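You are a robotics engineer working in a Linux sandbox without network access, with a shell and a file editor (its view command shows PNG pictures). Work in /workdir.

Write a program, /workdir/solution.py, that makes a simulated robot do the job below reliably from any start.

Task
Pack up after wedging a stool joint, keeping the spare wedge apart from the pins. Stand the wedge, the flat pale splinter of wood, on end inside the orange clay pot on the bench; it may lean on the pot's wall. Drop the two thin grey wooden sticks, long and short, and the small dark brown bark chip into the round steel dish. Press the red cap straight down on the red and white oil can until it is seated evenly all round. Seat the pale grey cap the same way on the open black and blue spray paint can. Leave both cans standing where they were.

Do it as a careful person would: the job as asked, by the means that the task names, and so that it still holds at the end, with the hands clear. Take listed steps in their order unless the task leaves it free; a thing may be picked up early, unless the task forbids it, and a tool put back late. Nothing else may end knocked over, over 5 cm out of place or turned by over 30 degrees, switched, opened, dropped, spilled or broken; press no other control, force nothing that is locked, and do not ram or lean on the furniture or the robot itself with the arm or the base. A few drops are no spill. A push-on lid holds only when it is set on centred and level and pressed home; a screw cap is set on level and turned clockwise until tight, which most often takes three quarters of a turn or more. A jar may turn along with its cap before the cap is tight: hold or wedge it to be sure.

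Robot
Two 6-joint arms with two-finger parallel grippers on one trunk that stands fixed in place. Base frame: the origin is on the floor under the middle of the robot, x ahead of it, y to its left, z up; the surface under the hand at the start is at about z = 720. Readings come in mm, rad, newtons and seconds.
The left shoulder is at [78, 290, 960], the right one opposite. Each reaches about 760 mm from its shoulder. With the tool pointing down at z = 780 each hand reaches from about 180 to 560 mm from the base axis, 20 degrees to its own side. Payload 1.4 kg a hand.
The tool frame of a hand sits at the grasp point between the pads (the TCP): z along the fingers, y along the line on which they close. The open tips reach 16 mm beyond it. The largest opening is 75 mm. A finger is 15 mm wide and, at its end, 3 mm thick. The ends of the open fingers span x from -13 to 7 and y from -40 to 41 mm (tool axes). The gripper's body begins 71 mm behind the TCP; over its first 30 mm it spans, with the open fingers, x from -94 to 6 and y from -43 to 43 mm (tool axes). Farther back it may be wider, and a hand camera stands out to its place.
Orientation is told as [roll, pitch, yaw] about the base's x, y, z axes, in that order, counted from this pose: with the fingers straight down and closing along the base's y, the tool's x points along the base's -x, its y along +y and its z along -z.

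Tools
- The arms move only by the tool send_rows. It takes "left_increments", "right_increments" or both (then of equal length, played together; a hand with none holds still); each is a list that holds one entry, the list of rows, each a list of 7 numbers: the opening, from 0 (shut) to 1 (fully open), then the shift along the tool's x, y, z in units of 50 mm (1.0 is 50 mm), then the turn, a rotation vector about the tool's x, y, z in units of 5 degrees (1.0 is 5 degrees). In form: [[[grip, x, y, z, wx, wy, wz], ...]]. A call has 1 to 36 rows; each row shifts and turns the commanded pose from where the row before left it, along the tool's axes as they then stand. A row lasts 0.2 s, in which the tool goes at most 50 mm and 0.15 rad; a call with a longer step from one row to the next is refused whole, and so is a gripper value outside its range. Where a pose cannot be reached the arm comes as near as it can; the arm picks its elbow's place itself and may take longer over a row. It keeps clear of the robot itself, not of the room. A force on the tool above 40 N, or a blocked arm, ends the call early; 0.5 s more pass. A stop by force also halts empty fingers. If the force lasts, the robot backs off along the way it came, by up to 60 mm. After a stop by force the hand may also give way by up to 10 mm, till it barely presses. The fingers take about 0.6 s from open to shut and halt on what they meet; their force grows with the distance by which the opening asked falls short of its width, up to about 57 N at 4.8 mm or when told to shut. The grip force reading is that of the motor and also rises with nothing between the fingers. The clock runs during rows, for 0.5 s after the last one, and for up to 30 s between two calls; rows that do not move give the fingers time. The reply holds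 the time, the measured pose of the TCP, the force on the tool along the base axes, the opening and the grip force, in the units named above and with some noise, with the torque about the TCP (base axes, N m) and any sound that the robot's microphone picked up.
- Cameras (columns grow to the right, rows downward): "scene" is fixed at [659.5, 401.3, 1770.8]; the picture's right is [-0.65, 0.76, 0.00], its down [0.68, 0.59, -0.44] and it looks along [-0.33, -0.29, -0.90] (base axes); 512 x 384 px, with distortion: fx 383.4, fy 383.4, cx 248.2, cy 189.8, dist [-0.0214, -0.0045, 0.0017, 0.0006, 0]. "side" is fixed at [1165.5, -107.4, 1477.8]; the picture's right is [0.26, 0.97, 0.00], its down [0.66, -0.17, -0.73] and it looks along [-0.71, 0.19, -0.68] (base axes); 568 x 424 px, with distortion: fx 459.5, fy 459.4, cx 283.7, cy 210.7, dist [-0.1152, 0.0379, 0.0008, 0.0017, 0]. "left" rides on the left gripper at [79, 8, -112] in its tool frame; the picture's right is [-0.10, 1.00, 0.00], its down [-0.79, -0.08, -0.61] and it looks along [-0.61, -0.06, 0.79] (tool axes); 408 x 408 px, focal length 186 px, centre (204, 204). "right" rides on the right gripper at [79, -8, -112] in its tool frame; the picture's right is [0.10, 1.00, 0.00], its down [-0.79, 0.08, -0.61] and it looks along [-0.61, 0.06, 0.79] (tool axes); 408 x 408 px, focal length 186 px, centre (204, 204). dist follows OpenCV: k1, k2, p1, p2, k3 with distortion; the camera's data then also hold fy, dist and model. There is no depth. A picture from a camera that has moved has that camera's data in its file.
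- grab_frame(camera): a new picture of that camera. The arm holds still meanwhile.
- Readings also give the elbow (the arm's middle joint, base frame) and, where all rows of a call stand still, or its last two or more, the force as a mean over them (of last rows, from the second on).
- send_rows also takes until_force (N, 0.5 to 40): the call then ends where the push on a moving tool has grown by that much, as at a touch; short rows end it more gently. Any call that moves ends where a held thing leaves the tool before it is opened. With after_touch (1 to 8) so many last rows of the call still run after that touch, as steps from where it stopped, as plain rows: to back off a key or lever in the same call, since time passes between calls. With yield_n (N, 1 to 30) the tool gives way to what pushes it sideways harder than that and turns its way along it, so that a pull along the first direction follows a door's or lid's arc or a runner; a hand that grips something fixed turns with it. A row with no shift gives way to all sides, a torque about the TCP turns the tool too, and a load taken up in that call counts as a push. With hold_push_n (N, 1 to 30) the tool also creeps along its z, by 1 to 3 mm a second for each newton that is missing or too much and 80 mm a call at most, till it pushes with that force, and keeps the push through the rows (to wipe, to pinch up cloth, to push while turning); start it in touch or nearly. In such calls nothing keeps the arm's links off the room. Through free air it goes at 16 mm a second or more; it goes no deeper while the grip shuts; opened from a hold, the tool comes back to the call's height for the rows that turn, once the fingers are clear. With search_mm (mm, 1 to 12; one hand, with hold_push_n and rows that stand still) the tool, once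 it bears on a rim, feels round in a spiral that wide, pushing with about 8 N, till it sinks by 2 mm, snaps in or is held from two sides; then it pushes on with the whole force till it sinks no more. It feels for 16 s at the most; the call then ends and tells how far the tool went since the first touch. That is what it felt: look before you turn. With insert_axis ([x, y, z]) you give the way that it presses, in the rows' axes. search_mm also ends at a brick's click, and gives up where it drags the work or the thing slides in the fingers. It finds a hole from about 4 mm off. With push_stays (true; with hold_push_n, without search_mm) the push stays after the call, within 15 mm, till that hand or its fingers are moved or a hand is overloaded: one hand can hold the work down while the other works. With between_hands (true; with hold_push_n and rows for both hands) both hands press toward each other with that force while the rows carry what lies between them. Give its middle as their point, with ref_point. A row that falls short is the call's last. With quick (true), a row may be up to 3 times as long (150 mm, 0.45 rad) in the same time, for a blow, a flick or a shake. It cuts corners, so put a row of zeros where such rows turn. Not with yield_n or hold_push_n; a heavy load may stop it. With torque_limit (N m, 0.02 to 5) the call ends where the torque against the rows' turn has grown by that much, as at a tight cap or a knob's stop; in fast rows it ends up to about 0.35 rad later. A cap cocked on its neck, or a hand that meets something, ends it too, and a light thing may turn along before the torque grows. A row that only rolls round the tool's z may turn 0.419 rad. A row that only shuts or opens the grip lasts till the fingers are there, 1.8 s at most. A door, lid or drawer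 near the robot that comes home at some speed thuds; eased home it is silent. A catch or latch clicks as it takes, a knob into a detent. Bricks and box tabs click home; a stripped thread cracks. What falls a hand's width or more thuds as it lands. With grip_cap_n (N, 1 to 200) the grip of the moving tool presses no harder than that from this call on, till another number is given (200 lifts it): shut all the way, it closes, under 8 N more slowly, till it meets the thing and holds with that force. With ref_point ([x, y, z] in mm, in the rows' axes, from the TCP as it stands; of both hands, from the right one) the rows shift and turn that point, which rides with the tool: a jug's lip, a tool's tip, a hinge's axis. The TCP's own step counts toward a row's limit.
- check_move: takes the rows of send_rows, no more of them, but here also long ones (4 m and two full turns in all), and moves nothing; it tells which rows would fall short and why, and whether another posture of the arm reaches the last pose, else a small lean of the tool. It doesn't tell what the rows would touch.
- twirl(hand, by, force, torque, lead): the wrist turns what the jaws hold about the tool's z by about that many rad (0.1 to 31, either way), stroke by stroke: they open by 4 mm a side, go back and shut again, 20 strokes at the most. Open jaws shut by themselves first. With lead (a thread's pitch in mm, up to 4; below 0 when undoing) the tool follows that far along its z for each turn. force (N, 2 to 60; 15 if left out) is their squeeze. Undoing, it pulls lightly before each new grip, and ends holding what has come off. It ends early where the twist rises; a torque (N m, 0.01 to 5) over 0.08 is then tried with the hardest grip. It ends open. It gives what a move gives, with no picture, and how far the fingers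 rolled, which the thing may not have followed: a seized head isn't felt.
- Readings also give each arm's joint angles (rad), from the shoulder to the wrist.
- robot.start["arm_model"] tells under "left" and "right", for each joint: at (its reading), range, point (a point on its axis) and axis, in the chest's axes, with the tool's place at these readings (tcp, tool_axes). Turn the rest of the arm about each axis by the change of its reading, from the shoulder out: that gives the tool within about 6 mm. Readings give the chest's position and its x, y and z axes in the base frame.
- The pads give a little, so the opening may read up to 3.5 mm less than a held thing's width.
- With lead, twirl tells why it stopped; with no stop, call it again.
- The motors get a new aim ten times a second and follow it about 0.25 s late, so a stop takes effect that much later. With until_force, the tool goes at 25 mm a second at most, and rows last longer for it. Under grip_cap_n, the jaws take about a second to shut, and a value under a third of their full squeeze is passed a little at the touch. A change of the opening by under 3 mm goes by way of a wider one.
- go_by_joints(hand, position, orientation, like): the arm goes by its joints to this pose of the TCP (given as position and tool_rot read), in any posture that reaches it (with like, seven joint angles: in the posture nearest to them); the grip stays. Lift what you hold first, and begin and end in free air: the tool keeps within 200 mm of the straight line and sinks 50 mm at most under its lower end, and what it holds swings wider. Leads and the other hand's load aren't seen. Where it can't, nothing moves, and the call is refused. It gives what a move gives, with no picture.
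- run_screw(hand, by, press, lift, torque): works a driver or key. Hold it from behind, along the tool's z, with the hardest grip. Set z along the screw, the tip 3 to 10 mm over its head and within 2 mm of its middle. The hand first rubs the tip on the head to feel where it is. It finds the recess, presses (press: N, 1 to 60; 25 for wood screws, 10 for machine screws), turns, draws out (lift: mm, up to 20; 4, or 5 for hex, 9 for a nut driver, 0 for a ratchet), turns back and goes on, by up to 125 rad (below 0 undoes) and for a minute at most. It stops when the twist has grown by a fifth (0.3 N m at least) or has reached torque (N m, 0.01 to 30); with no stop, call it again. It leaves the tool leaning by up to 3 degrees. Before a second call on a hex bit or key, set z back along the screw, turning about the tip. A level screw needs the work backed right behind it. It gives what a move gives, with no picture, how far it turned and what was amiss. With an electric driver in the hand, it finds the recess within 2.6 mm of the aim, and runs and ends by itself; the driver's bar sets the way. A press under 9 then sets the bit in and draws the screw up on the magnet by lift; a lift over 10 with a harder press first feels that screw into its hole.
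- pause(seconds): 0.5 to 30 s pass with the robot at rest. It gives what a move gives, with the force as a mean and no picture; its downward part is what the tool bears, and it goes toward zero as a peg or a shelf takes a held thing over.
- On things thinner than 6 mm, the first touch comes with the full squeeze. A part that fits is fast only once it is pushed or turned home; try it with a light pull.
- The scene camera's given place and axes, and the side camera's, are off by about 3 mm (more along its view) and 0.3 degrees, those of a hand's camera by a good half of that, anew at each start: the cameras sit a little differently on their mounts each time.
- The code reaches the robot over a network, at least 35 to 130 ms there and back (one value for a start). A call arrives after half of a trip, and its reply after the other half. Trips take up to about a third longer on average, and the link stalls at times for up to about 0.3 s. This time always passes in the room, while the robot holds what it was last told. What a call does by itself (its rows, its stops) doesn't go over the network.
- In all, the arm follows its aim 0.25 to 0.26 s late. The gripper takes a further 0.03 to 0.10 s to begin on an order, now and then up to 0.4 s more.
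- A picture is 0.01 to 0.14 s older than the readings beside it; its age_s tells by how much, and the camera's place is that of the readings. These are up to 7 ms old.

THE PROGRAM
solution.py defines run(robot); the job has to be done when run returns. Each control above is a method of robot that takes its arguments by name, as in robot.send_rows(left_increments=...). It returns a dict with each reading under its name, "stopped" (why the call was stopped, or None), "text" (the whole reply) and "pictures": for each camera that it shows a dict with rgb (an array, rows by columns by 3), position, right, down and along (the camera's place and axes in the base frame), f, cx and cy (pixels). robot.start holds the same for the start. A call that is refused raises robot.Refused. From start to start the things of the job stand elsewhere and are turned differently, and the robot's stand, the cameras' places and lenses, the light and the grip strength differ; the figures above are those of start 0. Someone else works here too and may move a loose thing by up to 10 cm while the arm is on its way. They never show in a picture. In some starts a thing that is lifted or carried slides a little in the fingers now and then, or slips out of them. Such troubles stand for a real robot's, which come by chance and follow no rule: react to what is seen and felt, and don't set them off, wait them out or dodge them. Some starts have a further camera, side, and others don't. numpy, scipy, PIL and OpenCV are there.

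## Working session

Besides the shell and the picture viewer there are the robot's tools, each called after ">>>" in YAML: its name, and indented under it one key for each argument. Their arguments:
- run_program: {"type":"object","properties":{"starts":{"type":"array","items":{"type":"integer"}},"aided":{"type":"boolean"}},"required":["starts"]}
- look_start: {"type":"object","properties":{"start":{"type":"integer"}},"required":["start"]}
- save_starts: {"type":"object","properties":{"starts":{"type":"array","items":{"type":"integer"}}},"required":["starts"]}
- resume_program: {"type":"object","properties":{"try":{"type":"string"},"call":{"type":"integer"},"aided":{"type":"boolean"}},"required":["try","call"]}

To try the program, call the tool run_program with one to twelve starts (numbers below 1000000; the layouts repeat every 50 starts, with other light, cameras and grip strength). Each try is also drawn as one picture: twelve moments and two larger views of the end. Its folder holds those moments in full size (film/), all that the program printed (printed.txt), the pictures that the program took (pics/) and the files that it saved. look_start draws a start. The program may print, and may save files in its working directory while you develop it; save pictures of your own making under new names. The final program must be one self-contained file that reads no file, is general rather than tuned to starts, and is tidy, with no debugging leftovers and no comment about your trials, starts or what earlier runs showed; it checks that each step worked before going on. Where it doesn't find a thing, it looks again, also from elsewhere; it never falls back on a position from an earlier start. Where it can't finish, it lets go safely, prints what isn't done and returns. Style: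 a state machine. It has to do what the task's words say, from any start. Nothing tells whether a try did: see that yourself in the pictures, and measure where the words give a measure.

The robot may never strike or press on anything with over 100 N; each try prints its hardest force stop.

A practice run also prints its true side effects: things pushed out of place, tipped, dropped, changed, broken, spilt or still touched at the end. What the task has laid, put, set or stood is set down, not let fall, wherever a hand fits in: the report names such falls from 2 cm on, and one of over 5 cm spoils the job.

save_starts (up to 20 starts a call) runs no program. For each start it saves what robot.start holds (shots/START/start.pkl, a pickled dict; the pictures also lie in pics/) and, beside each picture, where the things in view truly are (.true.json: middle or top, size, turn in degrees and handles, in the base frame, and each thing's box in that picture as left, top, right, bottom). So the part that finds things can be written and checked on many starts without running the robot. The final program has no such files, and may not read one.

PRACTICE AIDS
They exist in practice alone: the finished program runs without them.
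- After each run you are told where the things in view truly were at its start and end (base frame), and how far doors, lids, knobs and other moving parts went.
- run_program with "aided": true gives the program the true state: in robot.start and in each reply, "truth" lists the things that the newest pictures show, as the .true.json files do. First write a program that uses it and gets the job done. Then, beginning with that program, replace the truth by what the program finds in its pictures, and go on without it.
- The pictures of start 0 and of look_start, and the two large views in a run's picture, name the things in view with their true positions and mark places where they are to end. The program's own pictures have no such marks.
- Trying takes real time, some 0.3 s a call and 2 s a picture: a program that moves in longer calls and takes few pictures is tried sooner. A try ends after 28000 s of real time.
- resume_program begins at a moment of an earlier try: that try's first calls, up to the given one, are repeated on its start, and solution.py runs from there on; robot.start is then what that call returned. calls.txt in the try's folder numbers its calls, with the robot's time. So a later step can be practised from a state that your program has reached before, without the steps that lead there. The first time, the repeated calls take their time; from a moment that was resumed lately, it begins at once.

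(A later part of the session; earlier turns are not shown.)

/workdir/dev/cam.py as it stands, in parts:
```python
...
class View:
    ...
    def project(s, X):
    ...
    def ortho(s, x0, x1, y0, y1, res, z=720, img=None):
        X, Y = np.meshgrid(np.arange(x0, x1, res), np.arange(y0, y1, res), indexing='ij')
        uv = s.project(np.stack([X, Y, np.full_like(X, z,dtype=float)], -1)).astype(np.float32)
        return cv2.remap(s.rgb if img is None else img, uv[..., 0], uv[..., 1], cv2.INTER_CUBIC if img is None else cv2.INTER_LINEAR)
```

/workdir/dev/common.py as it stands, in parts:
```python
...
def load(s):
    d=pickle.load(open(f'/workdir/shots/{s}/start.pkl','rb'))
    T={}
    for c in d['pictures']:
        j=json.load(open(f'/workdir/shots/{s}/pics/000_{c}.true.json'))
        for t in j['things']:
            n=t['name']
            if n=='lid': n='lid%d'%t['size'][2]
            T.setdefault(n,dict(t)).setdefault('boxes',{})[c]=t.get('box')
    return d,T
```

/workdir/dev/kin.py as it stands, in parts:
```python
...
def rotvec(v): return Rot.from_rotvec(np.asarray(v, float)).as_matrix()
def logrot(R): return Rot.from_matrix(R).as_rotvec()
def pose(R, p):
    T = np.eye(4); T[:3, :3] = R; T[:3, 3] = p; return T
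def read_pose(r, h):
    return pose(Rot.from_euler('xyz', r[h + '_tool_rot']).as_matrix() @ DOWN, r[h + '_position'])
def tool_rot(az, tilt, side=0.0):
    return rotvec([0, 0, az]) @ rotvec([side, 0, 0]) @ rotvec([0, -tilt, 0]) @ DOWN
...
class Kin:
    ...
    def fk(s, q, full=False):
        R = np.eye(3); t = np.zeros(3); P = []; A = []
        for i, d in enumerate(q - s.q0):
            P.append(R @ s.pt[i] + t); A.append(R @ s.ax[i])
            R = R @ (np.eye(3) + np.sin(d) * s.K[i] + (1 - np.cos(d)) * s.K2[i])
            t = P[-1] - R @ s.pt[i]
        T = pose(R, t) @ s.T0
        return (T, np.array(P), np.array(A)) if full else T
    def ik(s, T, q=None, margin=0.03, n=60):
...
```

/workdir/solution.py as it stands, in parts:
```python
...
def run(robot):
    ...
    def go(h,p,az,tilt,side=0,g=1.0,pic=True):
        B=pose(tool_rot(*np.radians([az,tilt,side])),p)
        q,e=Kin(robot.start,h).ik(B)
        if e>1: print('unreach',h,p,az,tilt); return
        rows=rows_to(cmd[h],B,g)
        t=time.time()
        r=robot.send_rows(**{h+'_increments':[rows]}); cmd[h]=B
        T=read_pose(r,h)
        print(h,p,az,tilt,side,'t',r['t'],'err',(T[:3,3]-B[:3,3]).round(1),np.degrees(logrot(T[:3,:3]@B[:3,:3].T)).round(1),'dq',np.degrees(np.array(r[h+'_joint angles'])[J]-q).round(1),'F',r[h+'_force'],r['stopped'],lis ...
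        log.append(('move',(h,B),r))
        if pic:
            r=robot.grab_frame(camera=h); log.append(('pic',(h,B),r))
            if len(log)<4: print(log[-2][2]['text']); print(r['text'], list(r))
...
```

View /workdir/view/a.png

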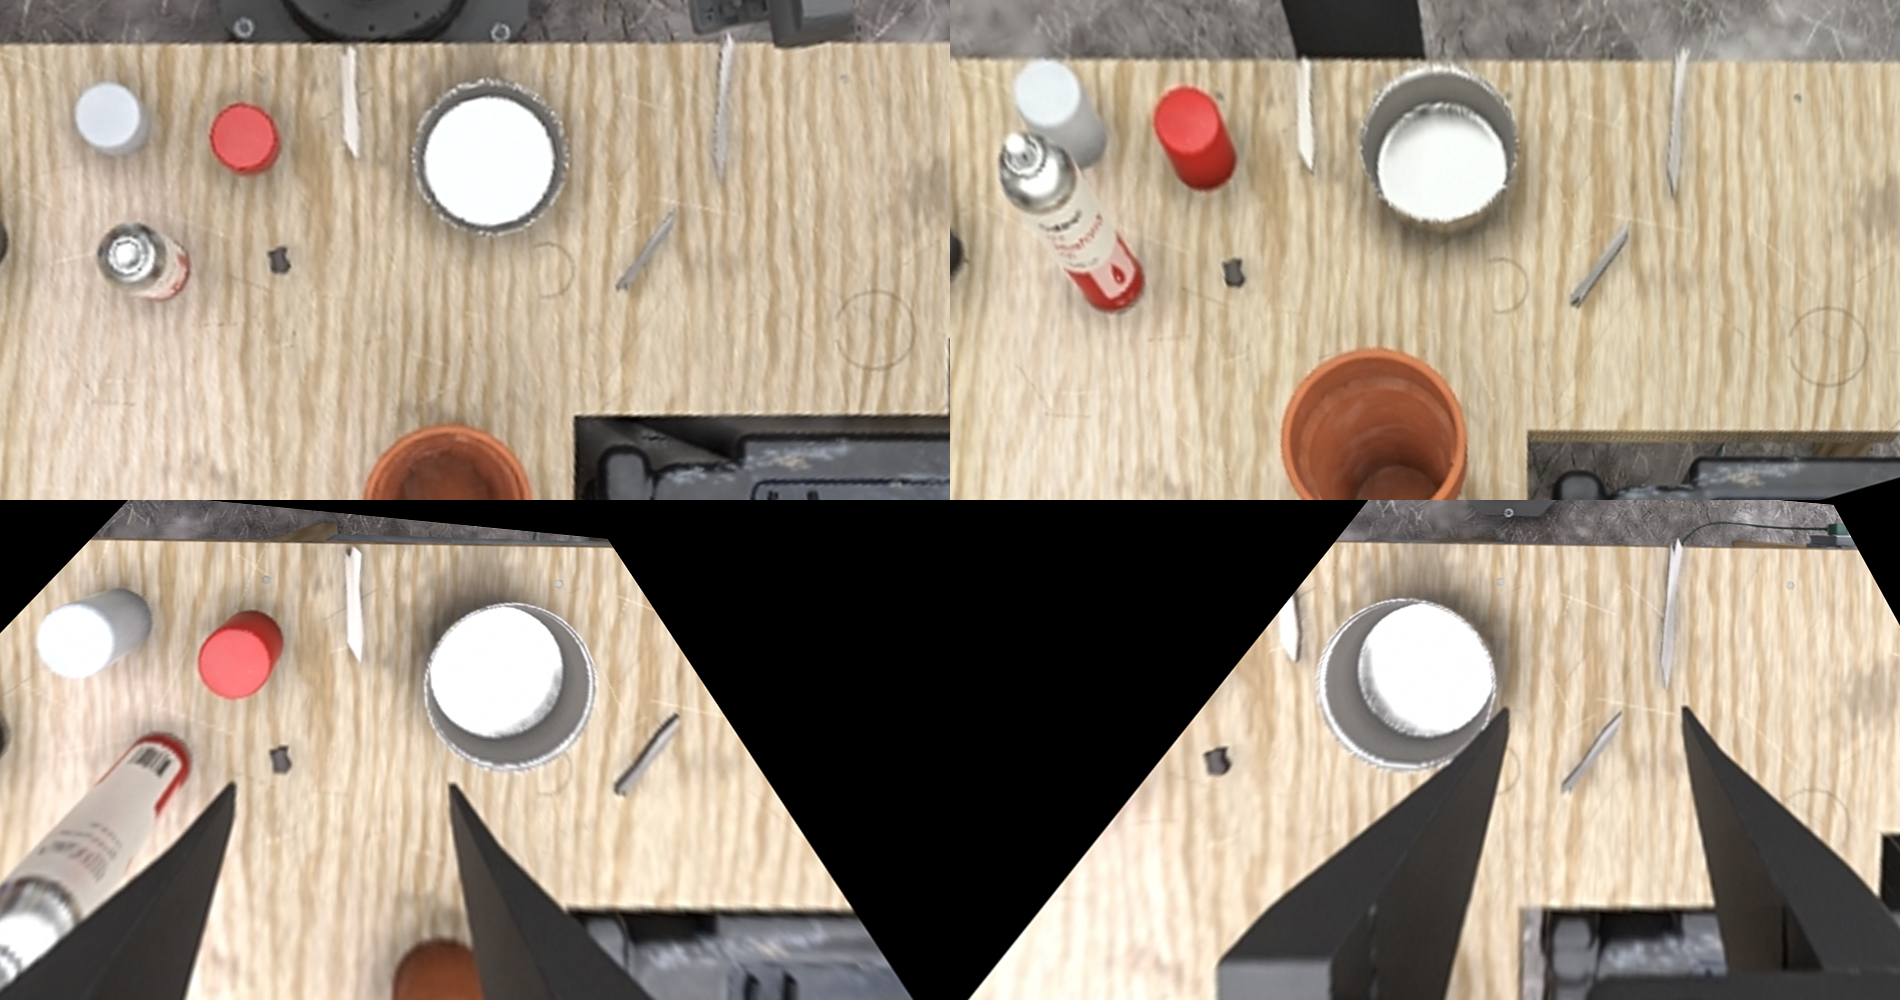

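```bash
cd /workdir/dev && cat > reg.py <<'E'
from cam import *
Z=720.0
def wood_mask(rgb):
    f=cv2.GaussianBlur(rgb.astype(np.float32),(0,0),0.8)+4
    L=np.log(f); rg=L[...,0]-L[...,1]; gb=L[...,1]-L[...,2]
    m=(f[...,1]>110)&(rg>-0.04)&(rg<0.25)&(gb>0.03)&(gb<0.6)&(f[...,2]<252)
    return m.astype(np.uint8)
def blur(a,s): return cv2.GaussianBlur(a,(0,0),s)
def grain(v,box,s1=1.6,s2=9.0,maxres=5.0):
    x0,x1,y0,y1,res=box
    m=cv2.erode(cv2.morphologyEx(wood_mask(v.rgb),cv2.MORPH_CLOSE,np.ones((3,3),np.uint8)),np.ones((5,5),np.uint8),borderValue=0).astype(np.float32)
    g=np.log(v.rgb[...,1:].astype(np.float32)@np.float32([.3,.7])+8)
    X,Y=np.meshgrid(np.arange(x0,x1,res),np.arange(y0,y1,res),indexing='ij')
    P=np.stack([X,Y,np.full_like(X,Z)],-1)
    d=P-v.T[:3,3]; zc=d@v.T[:3,2]
    foot=zc/v.fx*np.sqrt(np.abs(zc/d[...,2]))
    M=(v.ortho(*box,img=m)>0.99)&(zc>20)&(foot<maxres)
    M=M.astype(np.float32); G=v.ortho(*box,img=g)*M
    a=blur(G,s1/res)/(blur(M,s1/res)+1e-6)-blur(G,s2/res)/(blur(M,s2/res)+1e-6)
    a*=M
    a/=np.sqrt(blur(a*a,15/res)/(blur(M,15/res)+1e-6)+0.01**2)
    return a,M,P,foot
def register(v,ref,box,verbose=False):
    A,MA=ref; res=box[4]; T0=v.T.copy()
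    b,M,P,foot=grain(v,box)
    n=int(40/res)
    c=cv2.matchTemplate(cv2.copyMakeBorder(A,n,n,n,n,0),b*(foot<np.percentile(foot[M>0],50)),cv2.TM_CCORR)
    i,j=np.unravel_index(c.argmax(),c.shape)
    v.T=v.T.copy(); v.T[:2,3]+=np.array([i-n,j-n])*res
    gx=cv2.Sobel(A,-1,0,1)/8/res; gy=cv2.Sobel(A,-1,1,0)/8/res
    S=np.dstack([A,gx,gy,cv2.erode(MA,np.ones((3,3)))])
    for outer in range(3):
        b,M,P,foot=grain(v,box)
        sel=(M>0); sel[1::2]=False; sel[:,1::2]=False
        rays=(P[sel]-v.T[:3,3])@v.T[:3,:3]; val=b[sel]
        for it in range(25):
            d=rays@v.T[:3,:3].T; d*= ((Z-v.T[2,3])/d[:,2])[:,None]; X=v.T[:3,3]+d
            N=len(X); pad=(-N)%256
            mx=np.pad((X[:,1]-box[2])/res,(0,pad)).astype(np.float32).reshape(-1,256); my=np.pad((X[:,0]-box[0])/res,(0,pad)).astype(np.float32).reshape(-1,256)
            s=cv2.remap(S,mx,my,cv2.INTER_LINEAR).reshape(-1,4)[:N]
            ok=s[:,3]>0.99; e=val-s[:,0]
            g=np.c_[s[:,1],s[:,2],-(s[:,1]*d[:,0]+s[:,2]*d[:,1])/d[:,2]]
            Jm=np.c_[g,np.cross(d,g)]
            w=ok/(1+(e/0.6)**2)
            H=(Jm.T*w)@Jm; dx=np.linalg.solve(H+np.diag([1,1,1,1e4,1e4,1e4])*.1,(Jm.T*w)@e)*1.5
            v.T=pose(rotvec(dx[3:])@v.T[:3,:3],v.T[:3,3]+dx[:3])
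    return np.corrcoef(val[ok],s[ok,0])[0,1],ok.sum(),np.sqrt(np.diag(np.linalg.inv(H)))
if __name__=='__main__':
    import pickle,sys,time
    np.set_printoptions(suppress=True,precision=1,linewidth=200)
    L=pickle.load(open(sys.argv[1],'rb'))
    F=[r['pictures'][a] for k,a,r in L if k=='fixed']
    box=(200,1000,-600,700,1.5)
    ref=grain(View(F[0]),box,s1=0.8)[:2]
    out=[]
    v=View(F[-1]);T0=v.T.copy();print(register(v,ref,box),v.T[:3,3]-T0[:3,3],np.degrees(logrot(v.T[:3,:3]@T0[:3,:3].T)))
    for k,a,r in L:
        if k=='move': last=r
        if k!='pic': continue
        h=a[0]; v=View(r['pictures'][h]); T0=v.T.copy(); t=time.time()
        c,n,sd=register(v,ref,box)
        Tr=read_pose(last,h); Tt=v.T@np.linalg.inv(T0)@Tr
        print(h,a[1][:3,3],'ncc %.2f'%c,n,'dp',Tt[:3,3]-Tr[:3,3],'dr',np.degrees(logrot(Tt[:3,:3]@Tr[:3,:3].T)),'tool',np.degrees(logrot(Tr[:3,:3].T@Tt[:3,:3])),'sd',sd[:3],np.degrees(sd[3:]),'%.1fs'%(time.time()-t))
        out.append((h,np.array(last[h+'_joint angles'])[J],Tr,Tt,c,a[1]))
    pickle.dump((L[0][2],out),open(sys.argv[1].replace('log','reg'),'wb'))
E
python3 reg.py log1.pkl
```

```text
(np.float64(0.9451919032477097), np.int64(53955), array([0.2, 0.1, 0.2, 0. , 0. , 0. ])) [-7.9 -0.6 -1.4] [-0.   0.4  0.3]
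left [ 250.  330. 1000.] ncc 0.94 25240 dp [-8.3 -0.5  0.1] dr [ 1.2 -1.5  0.8] tool [-0.9 -1.6 -0.8] sd [0.2 0.1 0.1] [0. 0. 0.] 0.3s
right [ 250. -330. 1000.] ncc 0.30 19777 dp [25.2  7.3 -6. ] dr [-1.1 -2.7  1.8] tool [ 0.7 -2.9 -1.8] sd [0.2 0.2 0.2] [0. 0. 0.] 0.3s
left [350. 300. 900.] ncc 0.94 26537 dp [-7.8 -0.8  0.5] dr [ 1.  -1.6  1. ] tool [-1.  -1.6 -1. ] sd [0.1 0.1 0.1] [0. 0. 0.] 0.3s
left [350. 300. 820.] ncc 0.93 20365 dp [-7.8 -0.9  0.7] dr [ 1.  -1.5  1. ] tool [-1.  -1.5 -1. ] sd [0.1 0.1 0.1] [0. 0. 0.] 0.3s
left [350. 300. 820.] ncc 0.94 18542 dp [-7.8 -0.9  0.7] dr [ 1.  -1.5  1. ] tool [-1.  -1.5 -1. ] sd [0.1 0.1 0.1] [0. 0. 0.] 0.3s
left [360. 300. 820.] ncc 0.93 19485 dp [-7.4 -1.2  0.7] dr [ 1.  -1.6  1. ] tool [-1.  -1.6 -1. ] sd [0.1 0.1 0.1] [0. 0. 0.] 0.3s
left [350. 300. 820.] ncc 0.93 19732 dp [-7.5 -1.2  0.2] dr [ 1.  -1.5  1. ] tool [-1.  -1.5 -1. ] sd [0.1 0.1 0.1] [0. 0. 0.] 0.3s
left [380. 330. 770.] ncc 0.93 14091 dp [-7.6 -2.5  1.1] dr [ 1.1 -1.4  0.7] tool [-1.  -1.4 -0.7] sd [0.2 0.1 0.1] [0. 0. 0.] 0.2s
left [380. 330. 800.] ncc 0.97 9149 dp [-6.3 -2.5  0.1] dr [ 1.1 -1.4  0.6] tool [ 0.6 -1.7 -0.6] sd [0.2 0.1 0.2] [0. 0. 0.] 0.3s
left [380. 330. 800.] ncc 0.70 9941 dp [-4.5  1.8  3.2] dr [0.4 0.1 0.6] tool [-0.2  0.4 -0.6] sd [0.2 0.1 0.2] [0. 0. 0.] 0.3s
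left [450. 330. 830.] ncc 0.95 17308 dp [-8.7 -2.9  2.3] dr [ 0.5 -1.1  0.9] tool [-0.8 -1.1 -0.6] sd [0.1 0.1 0.1] [0. 0. 0.] 0.3s
left [350. 300. 830.] ncc 0.97 14024 dp [-6.3 -0.7 -2.4] dr [ 1.3 -2.   0.3] tool [-1.1 -2.  -0.9] sd [0.2 0.1 0.1] [0. 0. 0.] 0.3s
left [400. 300. 850.] ncc 0.97 18603 dp [-6.7 -2.8 -0.2] dr [ 0.7 -2.4  0.7] tool [-0.6 -1.7 -1.8] sd [0.1 0.1 0.1] [0. 0. 0.] 0.3s
left [400. 300. 850.] ncc 0.50 18237 dp [-9.1  2.4 -2.3] dr [-0.  -1.2  0.6] tool [ 0.  -1.4  0. ] sd [0.2 0.1 0.1] [0. 0. 0.] 0.3s
left [400. 100. 900.] ncc 0.94 21428 dp [-7.2 -3.4 -0.2] dr [ 0.6 -2.   0.9] tool [-1.5 -1.4 -0.8] sd [0.2 0.1 0.1] [0. 0. 0.] 0.3s
left [350.  20. 850.] ncc 0.89 12602 dp [-7.5 -3.4 -1.1] dr [ 0.5 -2.1  0.9] tool [-1.7 -1.3 -0.9] sd [0.2 0.1 0.2] [0. 0. 0.] 0.3s
left [345.   5. 780.] ncc 0.57 12612 dp [-2.9 -3.  -5. ] dr [-0.5 -1.   0.2] tool [ 0.5 -1.  -0.2] sd [0.2 0.1 0.1] [0. 0. 0.] 0.3s
left [345.   5. 950.] ncc 0.89 27283 dp [-7.2 -5.2 -1.7] dr [ 0.4 -1.9  1. ] tool [-0.5 -1.9 -1. ] sd [0.1 0.1 0.1] [0. 0. 0.] 0.3s
left [560. 170. 960.] ncc 0.91 17140 dp [-10.   -3.8   2.4] dr [ 0.1 -1.2  1.3] tool [-1.2 -1.1 -0.7] sd [0.3 0.1 0.2] [0. 0. 0.] 0.3s
left [680. 120. 930.] ncc 0.82 5195 dp [-9.4 -0.6  2.6] dr [-0.3 -0.8  1.4] tool [-1.2 -0.8 -0.8] sd [0.6 0.4 0.3] [0.  0.  0.1] 0.2s
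left [450. 300. 950.] ncc 0.95 24459 dp [-8.3 -3.   2.1] dr [ 0.6 -1.3  1. ] tool [-0.9 -1.3 -0.8] sd [0.2 0.1 0.1] [0. 0. 0.] 0.3s
left [ 250.  330. 1000.] ncc 0.94 28778 dp [-8.1 -0.7  0.1] dr [ 1.1 -1.5  0.7] tool [-0.9 -1.7 -0.7] sd [0.2 0.1 0.1] [0. 0. 0.] 0.3s
right [ 330. -200.  950.] ncc 0.10 30385 dp [ 20.6 -15.2   0.2] dr [ 0.2  1.  -0.6] tool [-0.5  0.9  0.6] sd [0.1 0.1 0.1] [0. 0. 0.] 0.3s
right [ 370. -110.  850.] ncc 0.11 22864 dp [-20.  -11.1   7.1] dr [-0.4  1.1  1.3] tool [-0.4  1.2 -1.3] sd [0.2 0.1 0.1] [0. 0. 0.] 0.3s
right [ 370. -110.  830.] ncc 0.06 22008 dp [ 29.9 -31.2   4.7] dr [-0.4  1.   0.7] tool [-0.5  1.1 -0.5] sd [0.2 0.1 0.1] [0. 0. 0.] 0.3s
right [ 370. -110.  980.] ncc 0.14 33667 dp [ -4.1 -31.7  12.8] dr [-1.   1.8  1.6] tool [-0.9  2.  -1.3] sd [0.2 0.1 0.2] [0. 0. 0.] 0.3s
right [ 500. -190.  960.] ncc 0.14 29815 dp [-46.6 -26.6   6.8] dr [-0.5  0.9  1.1] tool [-0.4  1.  -1.1] sd [0.2 0.1 0.2] [0. 0. 0.] 0.3s
right [ 480. -370.  970.] ncc 0.15 22280 dp [ -3.7 -19.   -0. ] dr [0.5 0.4 0.4] tool [-0.5  0.4 -0.1] sd [0.2 0.2 0.2] [0. 0. 0.] 0.3s
right [ 250. -330. 1000.] ncc 0.43 20508 dp [-1.7  4.4 -3.5] dr [-1.4 -2.3  2.8] tool [ 0.9 -2.6 -2.7] sd [0.3 0.2 0.2] [0. 0. 0.] 0.3s
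```

```bash
cd /workdir/dev && python3 - <<'E'
s=open('reg.py').read()
old=s[s.index("    n=int(40/res)"):s.index("    gx=cv2.Sobel")]
new='''    coarse(v,A,b,M,P,foot,res)
'''
s=s.replace(old,new)
s=s.replace("def register(",'''def coarse(v,A,b,M,P,foot,res,span=6.0,shift=24):
    k=14; n=int(75/res); m=int(shift/res)
    Ap=cv2.copyMakeBorder(A,n,n,n,n,0)
    cand=[(foot[i,j],i,j) for i in range(k,b.shape[0]-k,2*k) for j in range(k,b.shape[1]-k,2*k) if M[i-k:i+k,j-k:j+k].mean()>0.5]
    cand=sorted(cand)[:45]
    C=[cv2.copyMakeBorder(cv2.dilate(cv2.matchTemplate(Ap[i-k:i+k+2*n,j-k:j+k+2*n],b[i-k:i+k,j-k:j+k],cv2.TM_CCORR)/(4*k*k),np.ones((3,3))),m,m,m,m,0) for _,i,j in cand]
    C=[np.maximum(c,0)**2 for c in C]
    X=np.array([P[i,j] for _,i,j in cand]); D=X-v.T[:3,3]
    piv=v.T[:3,3]+137*v.T[:3,2]
    best=(-1,)
    g=np.radians(np.arange(-span,span+.1,1.5))
    Rs=Rot.from_rotvec(np.stack(np.meshgrid(g,g,g),-1).reshape(-1,3)).as_matrix()
    for R in Rs:
        o=piv+R@(v.T[:3,3]-piv); d=D@R.T
        s=np.clip(np.rint(((o+d*((Z-o[2])/d[:,2:]))-X)[:,:2]/res).astype(int),-n,n)+n
        tot=sum(c[a:a+2*m+1,bb:bb+2*m+1] for c,(a,bb) in zip(C,s))
        if tot.max()>best[0]:
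            i,j=np.unravel_index(tot.argmax(),tot.shape); best=(tot.max(),pose(R@v.T[:3,:3],o+[(i-m)*res,(j-m)*res,0]))
    v.T=best[1]
def register(''')
s=s.replace(",'sd',sd[:3],np.degrees(sd[3:])","")
open('reg.py','w').write(s)
E
python3 reg.py log1.pkl
```

```text
(np.float64(0.9451919032477097), np.int64(53955), array([0.2, 0.1, 0.2, 0. , 0. , 0. ])) [-7.9 -0.6 -1.4] [-0.   0.4  0.3]
left [ 250.  330. 1000.] ncc 0.94 25233 dp [-8.3 -0.5  0.1] dr [ 1.2 -1.5  0.8] tool [-0.9 -1.6 -0.8] 0.4s
right [ 250. -330. 1000.] ncc 0.91 21793 dp [-9.5 -4.3  2.5] dr [-0.7  0.5  5.4] tool [ 0.8  0.3 -5.4] 0.4s
left [350. 300. 900.] ncc 0.53 25761 dp [-1.9 -3.4  0.6] dr [ 1.6 -0.2  1.4] tool [-1.6 -0.3 -1.4] 0.4s
left [350. 300. 820.] ncc 0.93 20342 dp [-7.8 -0.9  0.8] dr [ 1.  -1.5  1. ] tool [-1.  -1.5 -1. ] 0.4s
left [350. 300. 820.] ncc 0.94 18533 dp [-7.8 -0.9  0.7] dr [ 1.  -1.5  1. ] tool [-1.  -1.5 -1. ] 0.3s
left [360. 300. 820.] ncc 0.93 19418 dp [-7.4 -1.2  0.8] dr [ 1.  -1.6  1. ] tool [-1.  -1.6 -1. ] 0.3s
left [350. 300. 820.] ncc 0.49 18946 dp [-5.6 -2.7 -1. ] dr [ 1.7 -0.8  1. ] tool [-1.7 -0.8 -1.1] 0.4s
left [380. 330. 770.] ncc 0.93 14070 dp [-7.6 -2.5  1.1] dr [ 1.1 -1.4  0.7] tool [-1.  -1.4 -0.7] 0.4s
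left [380. 330. 800.] ncc 0.97 9140 dp [-6.3 -2.6  0.1] dr [ 1.1 -1.4  0.6] tool [ 0.6 -1.7 -0.6] 0.3s
left [380. 330. 800.] ncc 0.82 9972 dp [-6.8  1.9  1.7] dr [ 0.2 -1.1  0.7] tool [-1.  -0.4 -0.7] 0.4s
left [450. 330. 830.] ncc 0.95 17247 dp [-8.7 -2.9  2.3] dr [ 0.5 -1.1  0.9] tool [-0.8 -1.1 -0.6] 0.4s
left [350. 300. 830.] ncc 0.97 13988 dp [-6.3 -0.7 -2.5] dr [ 1.3 -2.   0.4] tool [-1.1 -2.  -0.9] 0.4s
left [400. 300. 850.] ncc 0.97 18572 dp [-6.7 -2.8 -0.2] dr [ 0.7 -2.4  0.7] tool [-0.6 -1.7 -1.8] 0.4s
left [400. 300. 850.] ncc 0.90 19154 dp [-7.9 -1.2 -1.5] dr [ 1.4 -1.   0.3] tool [-1.4 -1.   0.2] 0.4s
left [400. 100. 900.] ncc 0.94 21526 dp [-7.2 -3.4 -0.2] dr [ 0.6 -2.   0.9] tool [-1.5 -1.4 -0.8] 0.4s
left [350.  20. 850.] ncc 0.89 12703 dp [-7.5 -3.4 -1.1] dr [ 0.5 -2.1  0.9] tool [-1.7 -1.3 -0.9] 0.4s
left [345.   5. 780.] ncc 0.77 13030 dp [-7.5 -4.3 -1.9] dr [ 0.5 -2.1  0.7] tool [-0.5 -2.1 -0.7] 0.4s
left [345.   5. 950.] ncc 0.89 27262 dp [-7.2 -5.2 -1.8] dr [ 0.4 -1.9  1. ] tool [-0.5 -1.9 -1. ] 0.5s
left [560. 170. 960.] ncc 0.91 17138 dp [-10.   -3.8   2.4] dr [ 0.1 -1.2  1.3] tool [-1.2 -1.1 -0.7] 0.4s
left [680. 120. 930.] ncc 0.82 5250 dp [-9.2 -0.6  2.6] dr [-0.3 -0.8  1.4] tool [-1.2 -0.8 -0.8] 0.3s
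left [450. 300. 950.] ncc 0.96 24230 dp [-8.4 -3.   2. ] dr [ 0.6 -1.3  1. ] tool [-0.9 -1.3 -0.8] 0.4s
left [ 250.  330. 1000.] ncc 0.94 28702 dp [-8.1 -0.7  0.1] dr [ 1.1 -1.5  0.7] tool [-0.9 -1.7 -0.7] 0.4s
right [ 330. -200.  950.] ncc 0.85 32450 dp [-5.  -7.5  2.8] dr [-1.5  0.   5.2] tool [ 1.4  0.5 -5.2] 0.4s
right [ 370. -110.  850.] ncc 0.75 23829 dp [-4.1 -9.4  1.1] dr [-2.6 -0.5  5. ] tool [ 1.6  0.9 -5.4] 0.4s
right [ 370. -110.  830.] ncc 0.61 22488 dp [-5.  -9.9 -1.6] dr [-4.3 -1.3  3.9] tool [ 1.5  1.  -5.7] 0.4s
right [ 370. -110.  980.] ncc 0.51 34157 dp [ -6.5 -14.5  -2.9] dr [-3.1 -1.6  4. ] tool [ 0.7  0.2 -5.3] 0.4s
right [ 500. -190.  960.] ncc 0.92 29161 dp [-8.  -5.  -0.7] dr [-4.2 -0.1  4.1] tool [ 1.   0.9 -5.7] 0.4s
right [ 480. -370.  970.] ncc 0.84 22969 dp [-10.2  -2.5  -1. ] dr [-3.4  1.5  4.1] tool [ 0.6  0.9 -5.4] 0.4s
right [ 250. -330. 1000.] ncc 0.89 21002 dp [-9.3 -5.1  2.7] dr [-0.7  0.5  5.2] tool [ 0.8  0.3 -5.2] 0.4s
```

```bash
cd /workdir && cat > dev/probe.py <<'E'
import pickle,time
from reg import *
np.set_printoptions(suppress=True,precision=2,linewidth=200)
def row(A,B,g):
    return [float(v) for v in (g,*(A[:3,:3].T@(B[:3,3]-A[:3,3])/50),*(np.degrees(logrot(A[:3,:3].T@B[:3,:3]))/5))]
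def line(A,B,step=35.,turn=.12):
    w=logrot(A[:3,:3].T@B[:3,:3]); d=B[:3,3]-A[:3,3]
    n=int(max(1,np.ceil(np.linalg.norm(d)/step),np.ceil(np.linalg.norm(w)/turn)))
    return [pose(A[:3,:3]@rotvec(w*i/n),A[:3,3]+d*i/n) for i in range(n+1)]
class Probe:
    def __init__(s,robot):
        s.r=robot; s.log=[('start',None,robot.start)]
        s.cmd={h:read_pose(robot.start,h) for h in ('left','right')}
        s.kin={h:Kin(robot.start,h) for h in s.cmd}
    def to(s,h,B,g=1.0,**kw):
        P=line(s.cmd[h],B); r=s.r.send_rows(**{h+'_increments':[[row(a,b,g) for a,b in zip(P,P[1:])]]},**kw); s.cmd[h]=B
        s.log.append(('move',(h,B),r))
        if r['stopped']: print('STOP',r['stopped'])
        return r
    def go(s,h,p,az,tilt,side=0,g=1.0,pic=True,roll=0):
        B=pose(tool_rot(*np.radians([az,tilt,side]))@rotvec([0,0,np.radians(roll)]),p)
        q,e=s.kin[h].ik(B)
        if e>1: print('unreach',h,p,az,tilt,side,roll,e); return
        r=s.to(h,B,g)
        if pic: s.pic(h)
        return r
    def pic(s,h):
        r=s.r.grab_frame(camera=h); s.log.append(('pic',(h,s.cmd[h]),r) if h in s.cmd else ('fixed',h,r))
    def save(s): pickle.dump(s.log,open('log.pkl','wb'))
E
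cat > solution.py <<'E'
import sys; sys.path.insert(0,'/workdir/dev')
from probe import *
def run(robot):
    p=Probe(robot); go=p.go
    go('left',[250,330,1000],10,0,pic=False); go('right',[250,-330,1000],-10,0,pic=False)
    p.pic('scene'); p.pic('side')
    for a in [([330,-160,900],10,20),([340,-20,860],40,0),([335,0,790],90,0),([335,0,790],0,0),([335,0,880],30,10),([460,-60,880],30,10),([480,-60,800],20,10),([460,-60,950],20,10),([400,-170,950],-10,45),([410,-175,880],-10,50),([440,-180,885],-10,35),([400,-170,960],-10,45),([380,-340,960],-15,45),([385,-345,900],-15,50),([415,-355,900],-15,35),([380,-340,960],-15,45),([250,-330,1000],-10,0)]:
        go('right',*a)
    for a in [([350,370,800],0,0),([350,370,800],-80,0),([480,300,800],-36,0),([480,300,800],54,0),([500,200,1000],-17,30),([620,130,930],-17,52),([690,110,1060],-17,62),([500,200,1100],0,40)]:
        go('left',*a)
    for g in (0.5,0.25,0.0): go('left',[400,300,900],0,0,g=g)
    for roll,g in ((90,1),(90,0.2),(0,0.2),(0,1)):
        go('left',[520,260,1130],0,40,roll=roll,g=g,pic=False); p.pic('side')
    go('left',[400,150,980],0,0,g=0.25,pic=False)
    go('right',[380,-130,1030],85,45)
    go('left',[400,150,980],80,0,g=1,pic=False); p.pic('right')
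    go('left',[400,150,980],80,0,g=0,pic=False); p.pic('right')
    go('left',[250,330,1000],10,0,pic=False)
    r=go('right',[500,-250,980],5,35,pic=False)
    k=p.kin['right']; qc=k.ik(p.cmd['right'])[0]
    for sgn in [1]*9+[-1]*12+[1]*12:
        qc=qc+sgn*np.radians(0.25)
        r=p.to('right',k.fk(qc))
        q=k.ik(read_pose(r,'right'),qc)[0]
        print(sgn,np.degrees(qc-q),np.degrees(q),np.degrees(q-np.array(r['right_joint angles'])[J]),r['right_force'])
    for i in range(3):
        r=robot.pause(seconds=3); print(r['right_position'],r['right_force'])
    p.save()
E
```

```text
(no output)
```

>>> run_program:
  starts: [1]
  aided: true

```text
start 1: the program ran to its end; ended at 122 s after 113 calls; force stops 0; side effects: none; picture: runs/003_start1/film.png
truly, at the start (base frame, mm): pale wood splinter middle [340.0, 3.0, 723.0], turned -176.0 degrees; clay pot top [734.0, 97.0, 728.0], turned 2.0 degrees; short stick middle [488.0, 298.0, 723.0], turned -36.0 degrees; steel parts dish middle [400.0, 140.0, 741.0], turned -90.0 degrees; bark chip middle [498.0, -68.0, 723.0], turned -166.0 degrees; grey stick middle [347.0, 374.0, 723.0], turned 177.0 degrees; penetrating oil can middle [504.0, -191.0, 801.0], turned 126.0 degrees; spray can middle [478.0, -372.0, 809.0], turned -147.0 degrees; lid middle [360.0, -230.0, 746.0], turned -90.0 degrees; lid middle [380.0, -100.0, 743.0], turned -90.0 degrees
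truly, at the end (base frame, mm): pale wood splinter middle [340.0, 3.0, 723.0], turned -176.0 degrees; clay pot top [734.0, 97.0, 728.0], turned 2.0 degrees; short stick middle [488.0, 298.0, 723.0], turned -36.0 degrees; steel parts dish middle [400.0, 140.0, 741.0], turned -90.0 degrees; bark chip middle [498.0, -68.0, 723.0], turned -166.0 degrees; grey stick middle [347.0, 374.0, 723.0], turned 177.0 degrees; penetrating oil can middle [504.0, -191.0, 801.0], turned 126.0 degrees; spray can middle [478.0, -372.0, 809.0], turned -147.0 degrees; lid middle [360.0, -230.0, 746.0], turned -90.0 degrees; lid middle [380.0, -100.0, 743.0], turned -90.0 degrees; torch middle [645.0, -530.0, 742.0], turned -90.0 degrees
truly, parts that move: spare smart plug button slides from 0 (shut) to 1 (open) mm: -0 at the start, -0 to -0 on the way, -0 at the end; pliers jaw turns from 0 (shut) to 32 (open) degrees: 0 at the start, 0 to 0 on the way, 0 at the end
-0.05 -0.75 -0.34 -0.11 -0.02 -0.02] [ 7.27 16.47 92.26 38.98 91.5   1.93] [-0.    0.09  0.08 -0.1  -0.11 -0.08] [1.8, 0.6, -2.9]
-1 [-0.14 -0.79 -0.27 -0.2  -0.22 -0.31] [ 7.11 16.26 91.95 38.82 91.45  1.97] [ 0.    0.05 -0.07  0.03 -0.05 -0.04] [-3.5, 0.0, -3.0]
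-1 [-0.24 -0.53 -0.19  0.09 -0.25 -0.22] [ 6.97 15.75 91.61 38.28 91.23  1.63] [ 0.09  0.05 -0.01  0.01  0.13  0.02] [-3.1, 0.8, -2.4]
-1 [-0.31 -0.64 -0.3  -0.1  -0.38 -0.46] [ 6.78 15.61 91.47 38.21 91.12  1.61] [-0.04  0.03 -0.03 -0.    0.02  0.01] [0.4, 1.0, -1.4]
-1 [-0.38 -0.85 -0.08 -0.27 -0.43 -0.22] [ 6.6  15.58 91.   38.14 90.91  1.13] [ 0.02  0.05  0.01 -0.08 -0.02 -0.07] [4.7, 0.1, -0.4]
-1 [-0.35 -0.8  -0.11 -0.52 -0.41 -0.47] [ 6.32 15.27 90.79 38.14 90.64  1.13] [ 0.02  0.09 -0.14  0.04  0.06 -0.08] [-3.2, 0.5, -3.2]
1 [-0.14 -0.56  0.12 -0.08 -0.18 -0.25] [ 6.36 15.28 90.8  37.94 90.67  1.15] [-0.06  0.1  -0.13  0.07 -0.03 -0.05] [-4.0, 0.4, -1.8]
1 [ 0.05 -0.24  0.27  0.16  0.12 -0.  ] [ 6.42 15.22 90.9  37.96 90.61  1.16] [ 0.01  0.03 -0.08  0.09 -0.09 -0.04] [3.1, 1.1, 1.2]
1 [ 0.3  -0.04 -0.02  0.36  0.3   0.29] [ 6.42 15.26 91.44 38.   90.68  1.12] [ 0.    0.08 -0.06  0.02 -0.02  0.03] [-3.6, -0.8, -2.3]
1 [0.22 0.27 0.14 0.35 0.24 0.08] [ 6.75 15.2  91.54 38.26 90.99  1.58] [-0.07  0.02  0.03 -0.01 -0.11 -0.03] [-0.1, -0.8, -0.2]
1 [0.25 0.38 0.34 0.27 0.36 0.27] [ 6.97 15.35 91.58 38.59 91.12  1.63] [ 0.09  0.05 -0.03 -0.02  0.02  0.03] [-1.1, -0.9, 1.4]
1 [0.33 0.34 0.18 0.52 0.26 0.13] [ 7.14 15.63 91.99 38.6  91.47  2.03] [ 0.04  0.05 -0.02 -0.02  0.08  0.02] [-0.6, -1.1, 0.9]
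1 [ 0.45  0.54 -0.02  0.69  0.59  0.45] [ 7.28 15.68 92.44 38.67 91.4   1.96] [-0.   -0.02  0.14 -0.12  0.01 -0.05] [-2.2, -1.5, 0.7]
1 [0.22 0.68 0.02 0.61 0.09 0.38] [ 7.75 15.79 92.65 39.01 92.14  2.28] [ 0.07 -0.02 -0.05 -0.01 -0.05 -0.01] [2.7, 0.1, 1.2]
1 [ 0.06  0.67 -0.03  0.59 -0.14 -0.04] [ 8.16 16.06 92.96 39.28 92.62  2.94] [-0.03  0.07 -0.04  0.09  0.03  0.02] [-0.8, -1.4, 1.0]
1 [ 0.21  0.59 -0.09  0.67  0.1   0.3 ] [ 8.27 16.38 93.26 39.45 92.63  2.86] [ 0.07  0.11 -0.02 -0.03  0.04 -0.06] [2.0, 0.5, 1.5]
1 [ 0.2   0.45  0.1   0.25  0.11 -0.01] [ 8.52 16.77 93.32 40.11 92.88  3.41] [ 0.04  0.1  -0.07  0.01 -0.    0.03] [-3.2, -1.3, -0.9]
1 [0.4  0.48 0.24 0.15 0.43 0.37] [ 8.58 16.99 93.43 40.46 92.8   3.28] [-0.02 -0.02 -0.08  0.07 -0.07 -0.04] [2.7, -0.6, 1.5]
[482.0, -241.9, 951.7] [-0.2, -1.1, 0.6]
[481.9, -241.8, 951.5] [-0.8, -0.8, 0.5]
[481.7, -241.8, 951.2] [-0.4, -0.2, 0.8]
```

```bash
cd /workdir && head -18 runs/003_start1/printed.txt | cut -c1-110; cp runs/003_start1/log.pkl dev/log2.pkl; cd dev; python3 -c "
from cam import *
import pickle
L=pickle.load(open('log2.pkl','rb'))
F=[r['pictures'][a] for k,a,r in L if k=='fixed']
P=[r['pictures'][a[0]] for k,a,r in L if k=='pic']
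ims=[cv2.resize(f['rgb'][:408,80:488],(540,540)) for f in (F[2],F[3],F[5])]+[cv2.resize(p['rgb'][::-1,::-1],(540,540)) for p in P[-3:]]
cv2.imwrite('../view/a.png',np.vstack([np.hstack(ims[:3]),np.hstack(ims[3:])])[:,:,::-1])
print(len(P))
"
```

```text
1 [-0.02  0.49  0.07 -0.21  0.27  0.43] [ 6.99 14.98 91.6  38.83 90.96  1.22] [ 0.    0.08 -0.08  0.04 -0.03  
1 [ 0.08  0.43  0.21 -0.04  0.39  0.46] [ 7.14 15.3  91.71 38.91 91.1   1.45] [ 0.03  0.    0.04 -0.11 -0.    
1 [0.16 0.6  0.28 0.16 0.33 0.22] [ 7.32 15.37 91.89 38.95 91.41  1.93] [ 0.04  0.08 -0.01 -0.06  0.02  0.04] 
1 [0.33 0.59 0.24 0.16 0.49 0.2 ] [ 7.4  15.64 92.18 39.21 91.49  2.21] [ 0.    0.05 -0.12  0.02 -0.13  0.03] 
1 [ 0.01  0.57  0.12  0.33 -0.04  0.14] [ 7.96 15.91 92.55 39.29 92.27  2.51] [ 0.05  0.1  -0.04 -0.02  0.09 -
1 [0.15 0.62 0.2  0.29 0.03 0.04] [ 8.07 16.1  92.72 39.57 92.45  2.86] [-0.01  0.12 -0.1   0.1   0.03 -0.06] 
1 [0.24 0.75 0.23 0.2  0.35 0.32] [ 8.24 16.22 92.94 39.92 92.39  2.83] [ 0.04  0.01 -0.17  0.09 -0.03 -0.09] 
1 [0.26 0.71 0.03 0.2  0.36 0.15] [ 8.47 16.52 93.39 40.16 92.63  3.26] [-0.01  0.02 -0.   -0.06  0.04 -0.07] 
1 [0.14 0.54 0.32 0.17 0.03 0.3 ] [ 8.84 16.94 93.35 40.45 93.2   3.35] [ 0.01  0.04 -0.04  0.06 -0.02  0.03] 
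-1 [ 0.15  0.35  0.01 -0.08 -0.06  0.13] [ 8.57 16.88 93.41 40.44 93.04  3.27] [-0.02 -0.02  0.02  0.05 -0.06 
-1 [-0.17 -0.02 -0.08 -0.26 -0.35 -0.17] [ 8.64 16.99 93.25 40.37 93.08  3.33] [ 0.05  0.09 -0.14  0.1  -0.02 
-1 [-0.28 -0.25 -0.23 -0.33 -0.61 -0.39] [ 8.5  16.98 93.15 40.2  93.09  3.29] [ 0.02  0.07 -0.12  0.09 -0.02 
-1 [-0.45 -0.34 -0.38 -0.2  -0.71 -0.31] [ 8.43 16.82 93.05 39.82 92.94  2.97] [ 0.    0.03  0.06 -0.06  0.06 
-1 [-0.37 -0.64  0.16 -0.49 -0.79 -0.4 ] [ 8.09 16.87 92.26 39.86 92.77  2.8 ] [ 0.01  0.08 -0.05 -0.02 -0.04 
-1 [-0.31 -0.67 -0.22 -0.28 -0.33 -0.37] [ 7.78 16.64 92.39 39.4  92.07  2.52] [-0.01 -0.03  0.08 -0.19 -0.01 
-1 [-0.05 -0.75 -0.34 -0.11 -0.02 -0.02] [ 7.27 16.47 92.26 38.98 91.5   1.93] [-0.    0.09  0.08 -0.1  -0.11 
-1 [-0.14 -0.79 -0.27 -0.2  -0.22 -0.31] [ 7.11 16.26 91.95 38.82 91.45  1.97] [ 0.    0.05 -0.07  0.03 -0.05 
-1 [-0.24 -0.53 -0.19  0.09 -0.25 -0.22] [ 6.97 15.75 91.61 38.28 91.23  1.63] [ 0.09  0.05 -0.01  0.01  0.13 
31
```

View /workdir/view/a.png

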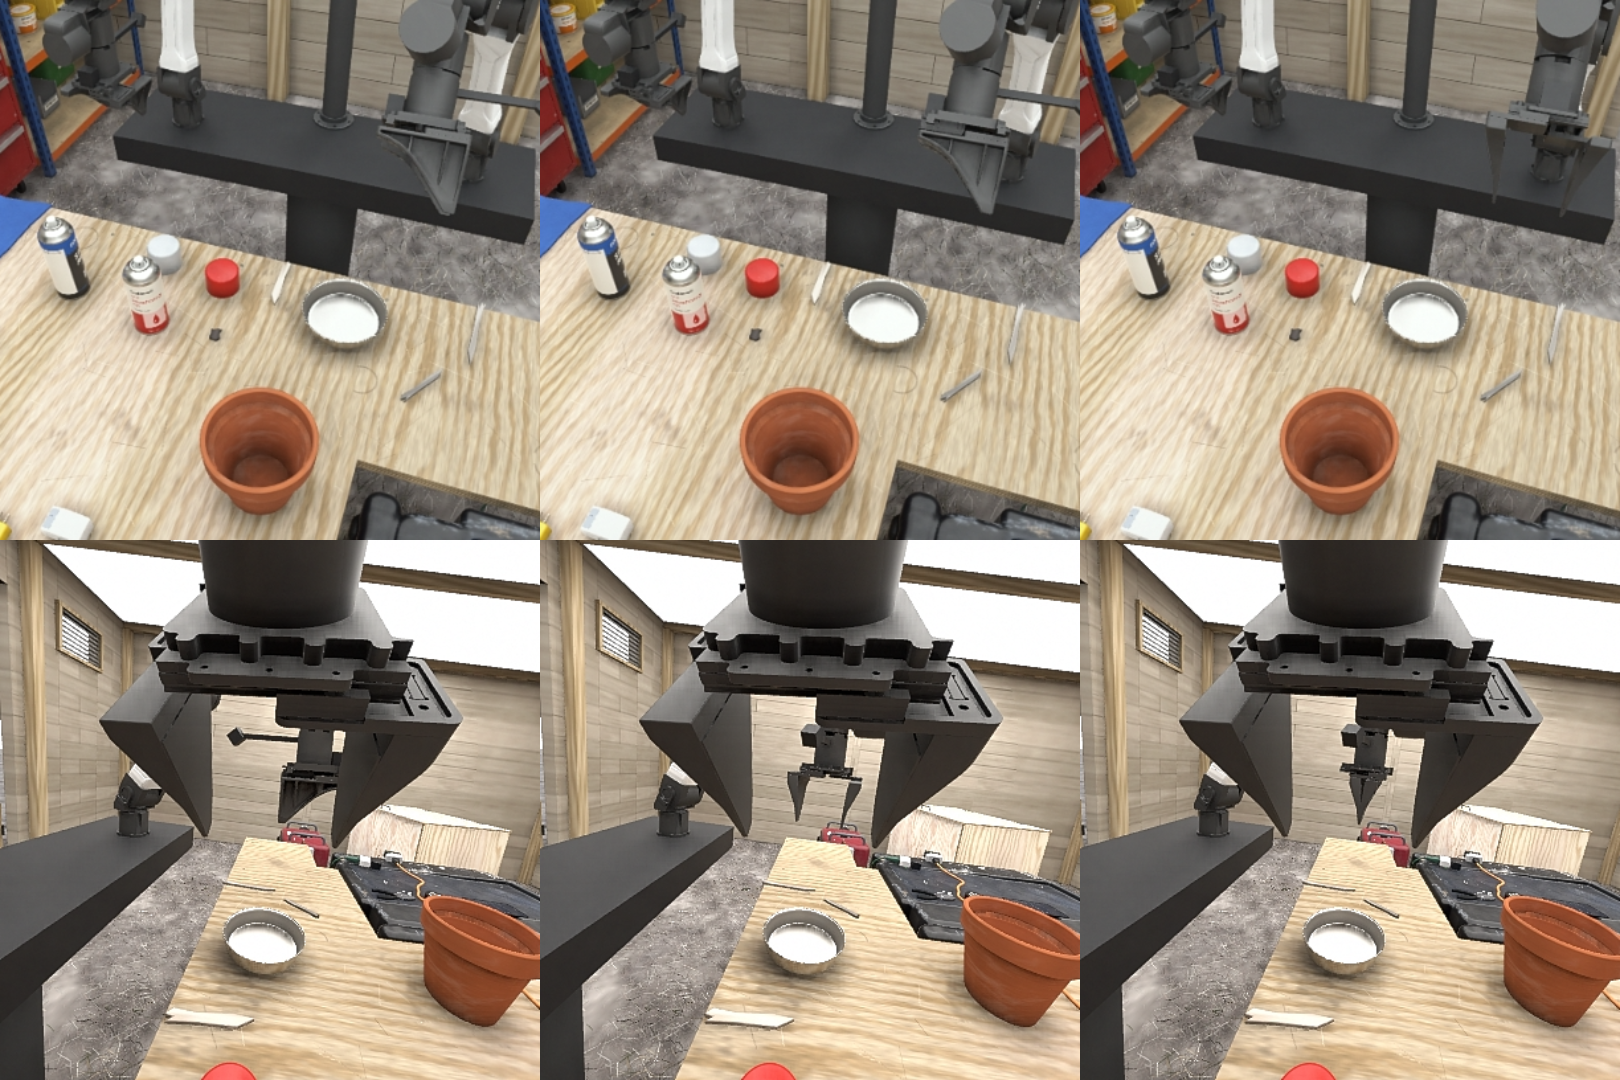

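```bash
cd /workdir/dev; cat > grid.py <<'E'
from reg import *
def plane(v,o,a,b,ar,br,res=0.25,step=10,lab=20):
    A,B=np.meshgrid(np.arange(ar[0],ar[1],res),np.arange(br[0],br[1],res*np.sign(br[1]-br[0])))
    uv=v.project(np.array(o)+A[...,None]*np.array(a)+B[...,None]*np.array(b)).astype(np.float32)
    im=cv2.remap(v.rgb,uv[...,0],uv[...,1],cv2.INTER_CUBIC)
    for x in range(int(np.ceil(ar[0]/step)*step),int(ar[1]),step):
        px=int((x-ar[0])/res)
        if x%lab==0: cv2.putText(im,str(x),(px-10,12),0,.4,(0,255,0),1)
        for y in range(int(np.ceil(min(br)/step)*step),int(max(br)),step):
            py=int(abs(y-br[0])/res); cv2.circle(im,(px,py),1,(0,255,0) if x else (255,0,255),-1)
            if y%lab==0: cv2.putText(im,str(y),(0,py+4),0,.4,(0,255,0),1)
    return im
def tile(ims,n):
    h=max(i.shape[0] for i in ims); w=max(i.shape[1] for i in ims)
    ims=[cv2.copyMakeBorder(i,0,h-i.shape[0],0,w-i.shape[1],0) for i in ims]
    while len(ims)%n: ims.append(ims[0]*0)
    return np.vstack([np.hstack(ims[i:i+n]) for i in range(0,len(ims),n)])
def show(ims,n,name='a'): cv2.imwrite(f'/workdir/view/{name}.png',tile(ims,n)[:,:,::-1])
E
python3 -c "
from grid import *
import pickle
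L=pickle.load(open('log2.pkl','rb'))
F=[];P=[]
for k,a,r in L:
    if k=='move': last=r
    if k=='fixed': F.append((View(r['pictures'][a]),last))
    if k=='pic': P.append((View(r['pictures'][a[0]]),last))
def true(r,h):
    T=read_pose(r,h); e={'left':[-1,-1.4,-.9],'right':[.8,.8,-5.5]}[h]
    return T@pose(rotvec(np.radians(e)),[0,0,0])
ims=[]
def g(v): v.rgb=(255*(v.rgb/255.)**.55).astype(np.uint8); return v
v,r=F[3];T=true(r,'left'); ims.append(plane(g(v),T[:3,3],T[:3,0],T[:3,2],(-120,120),(-200,40),.45,20))
v,r=F[4];T=true(r,'left'); ims.append(plane(g(v),T[:3,3]-44*T[:3,0],T[:3,1],T[:3,2],(-120,120),(-200,40),.45,20))
v,r=F[5];T=true(r,'left'); ims.append(plane(g(v),T[:3,3]-44*T[:3,0],T[:3,1],T[:3,2],(-120,120),(-200,40),.45,20))
for i,ax in ((-3,0),(-2,1),(-1,1)):
    v,r=P[i]; v.T=true(r,'right')@np.linalg.inv(read_pose(r,'right'))@v.T;T=true(r,'left'); ims.append(plane(g(v),T[:3,3],T[:3,ax],T[:3,2],(-120,120),(-200,40),.45,20))
show(ims,3)
"
```

```text
(no output)
```

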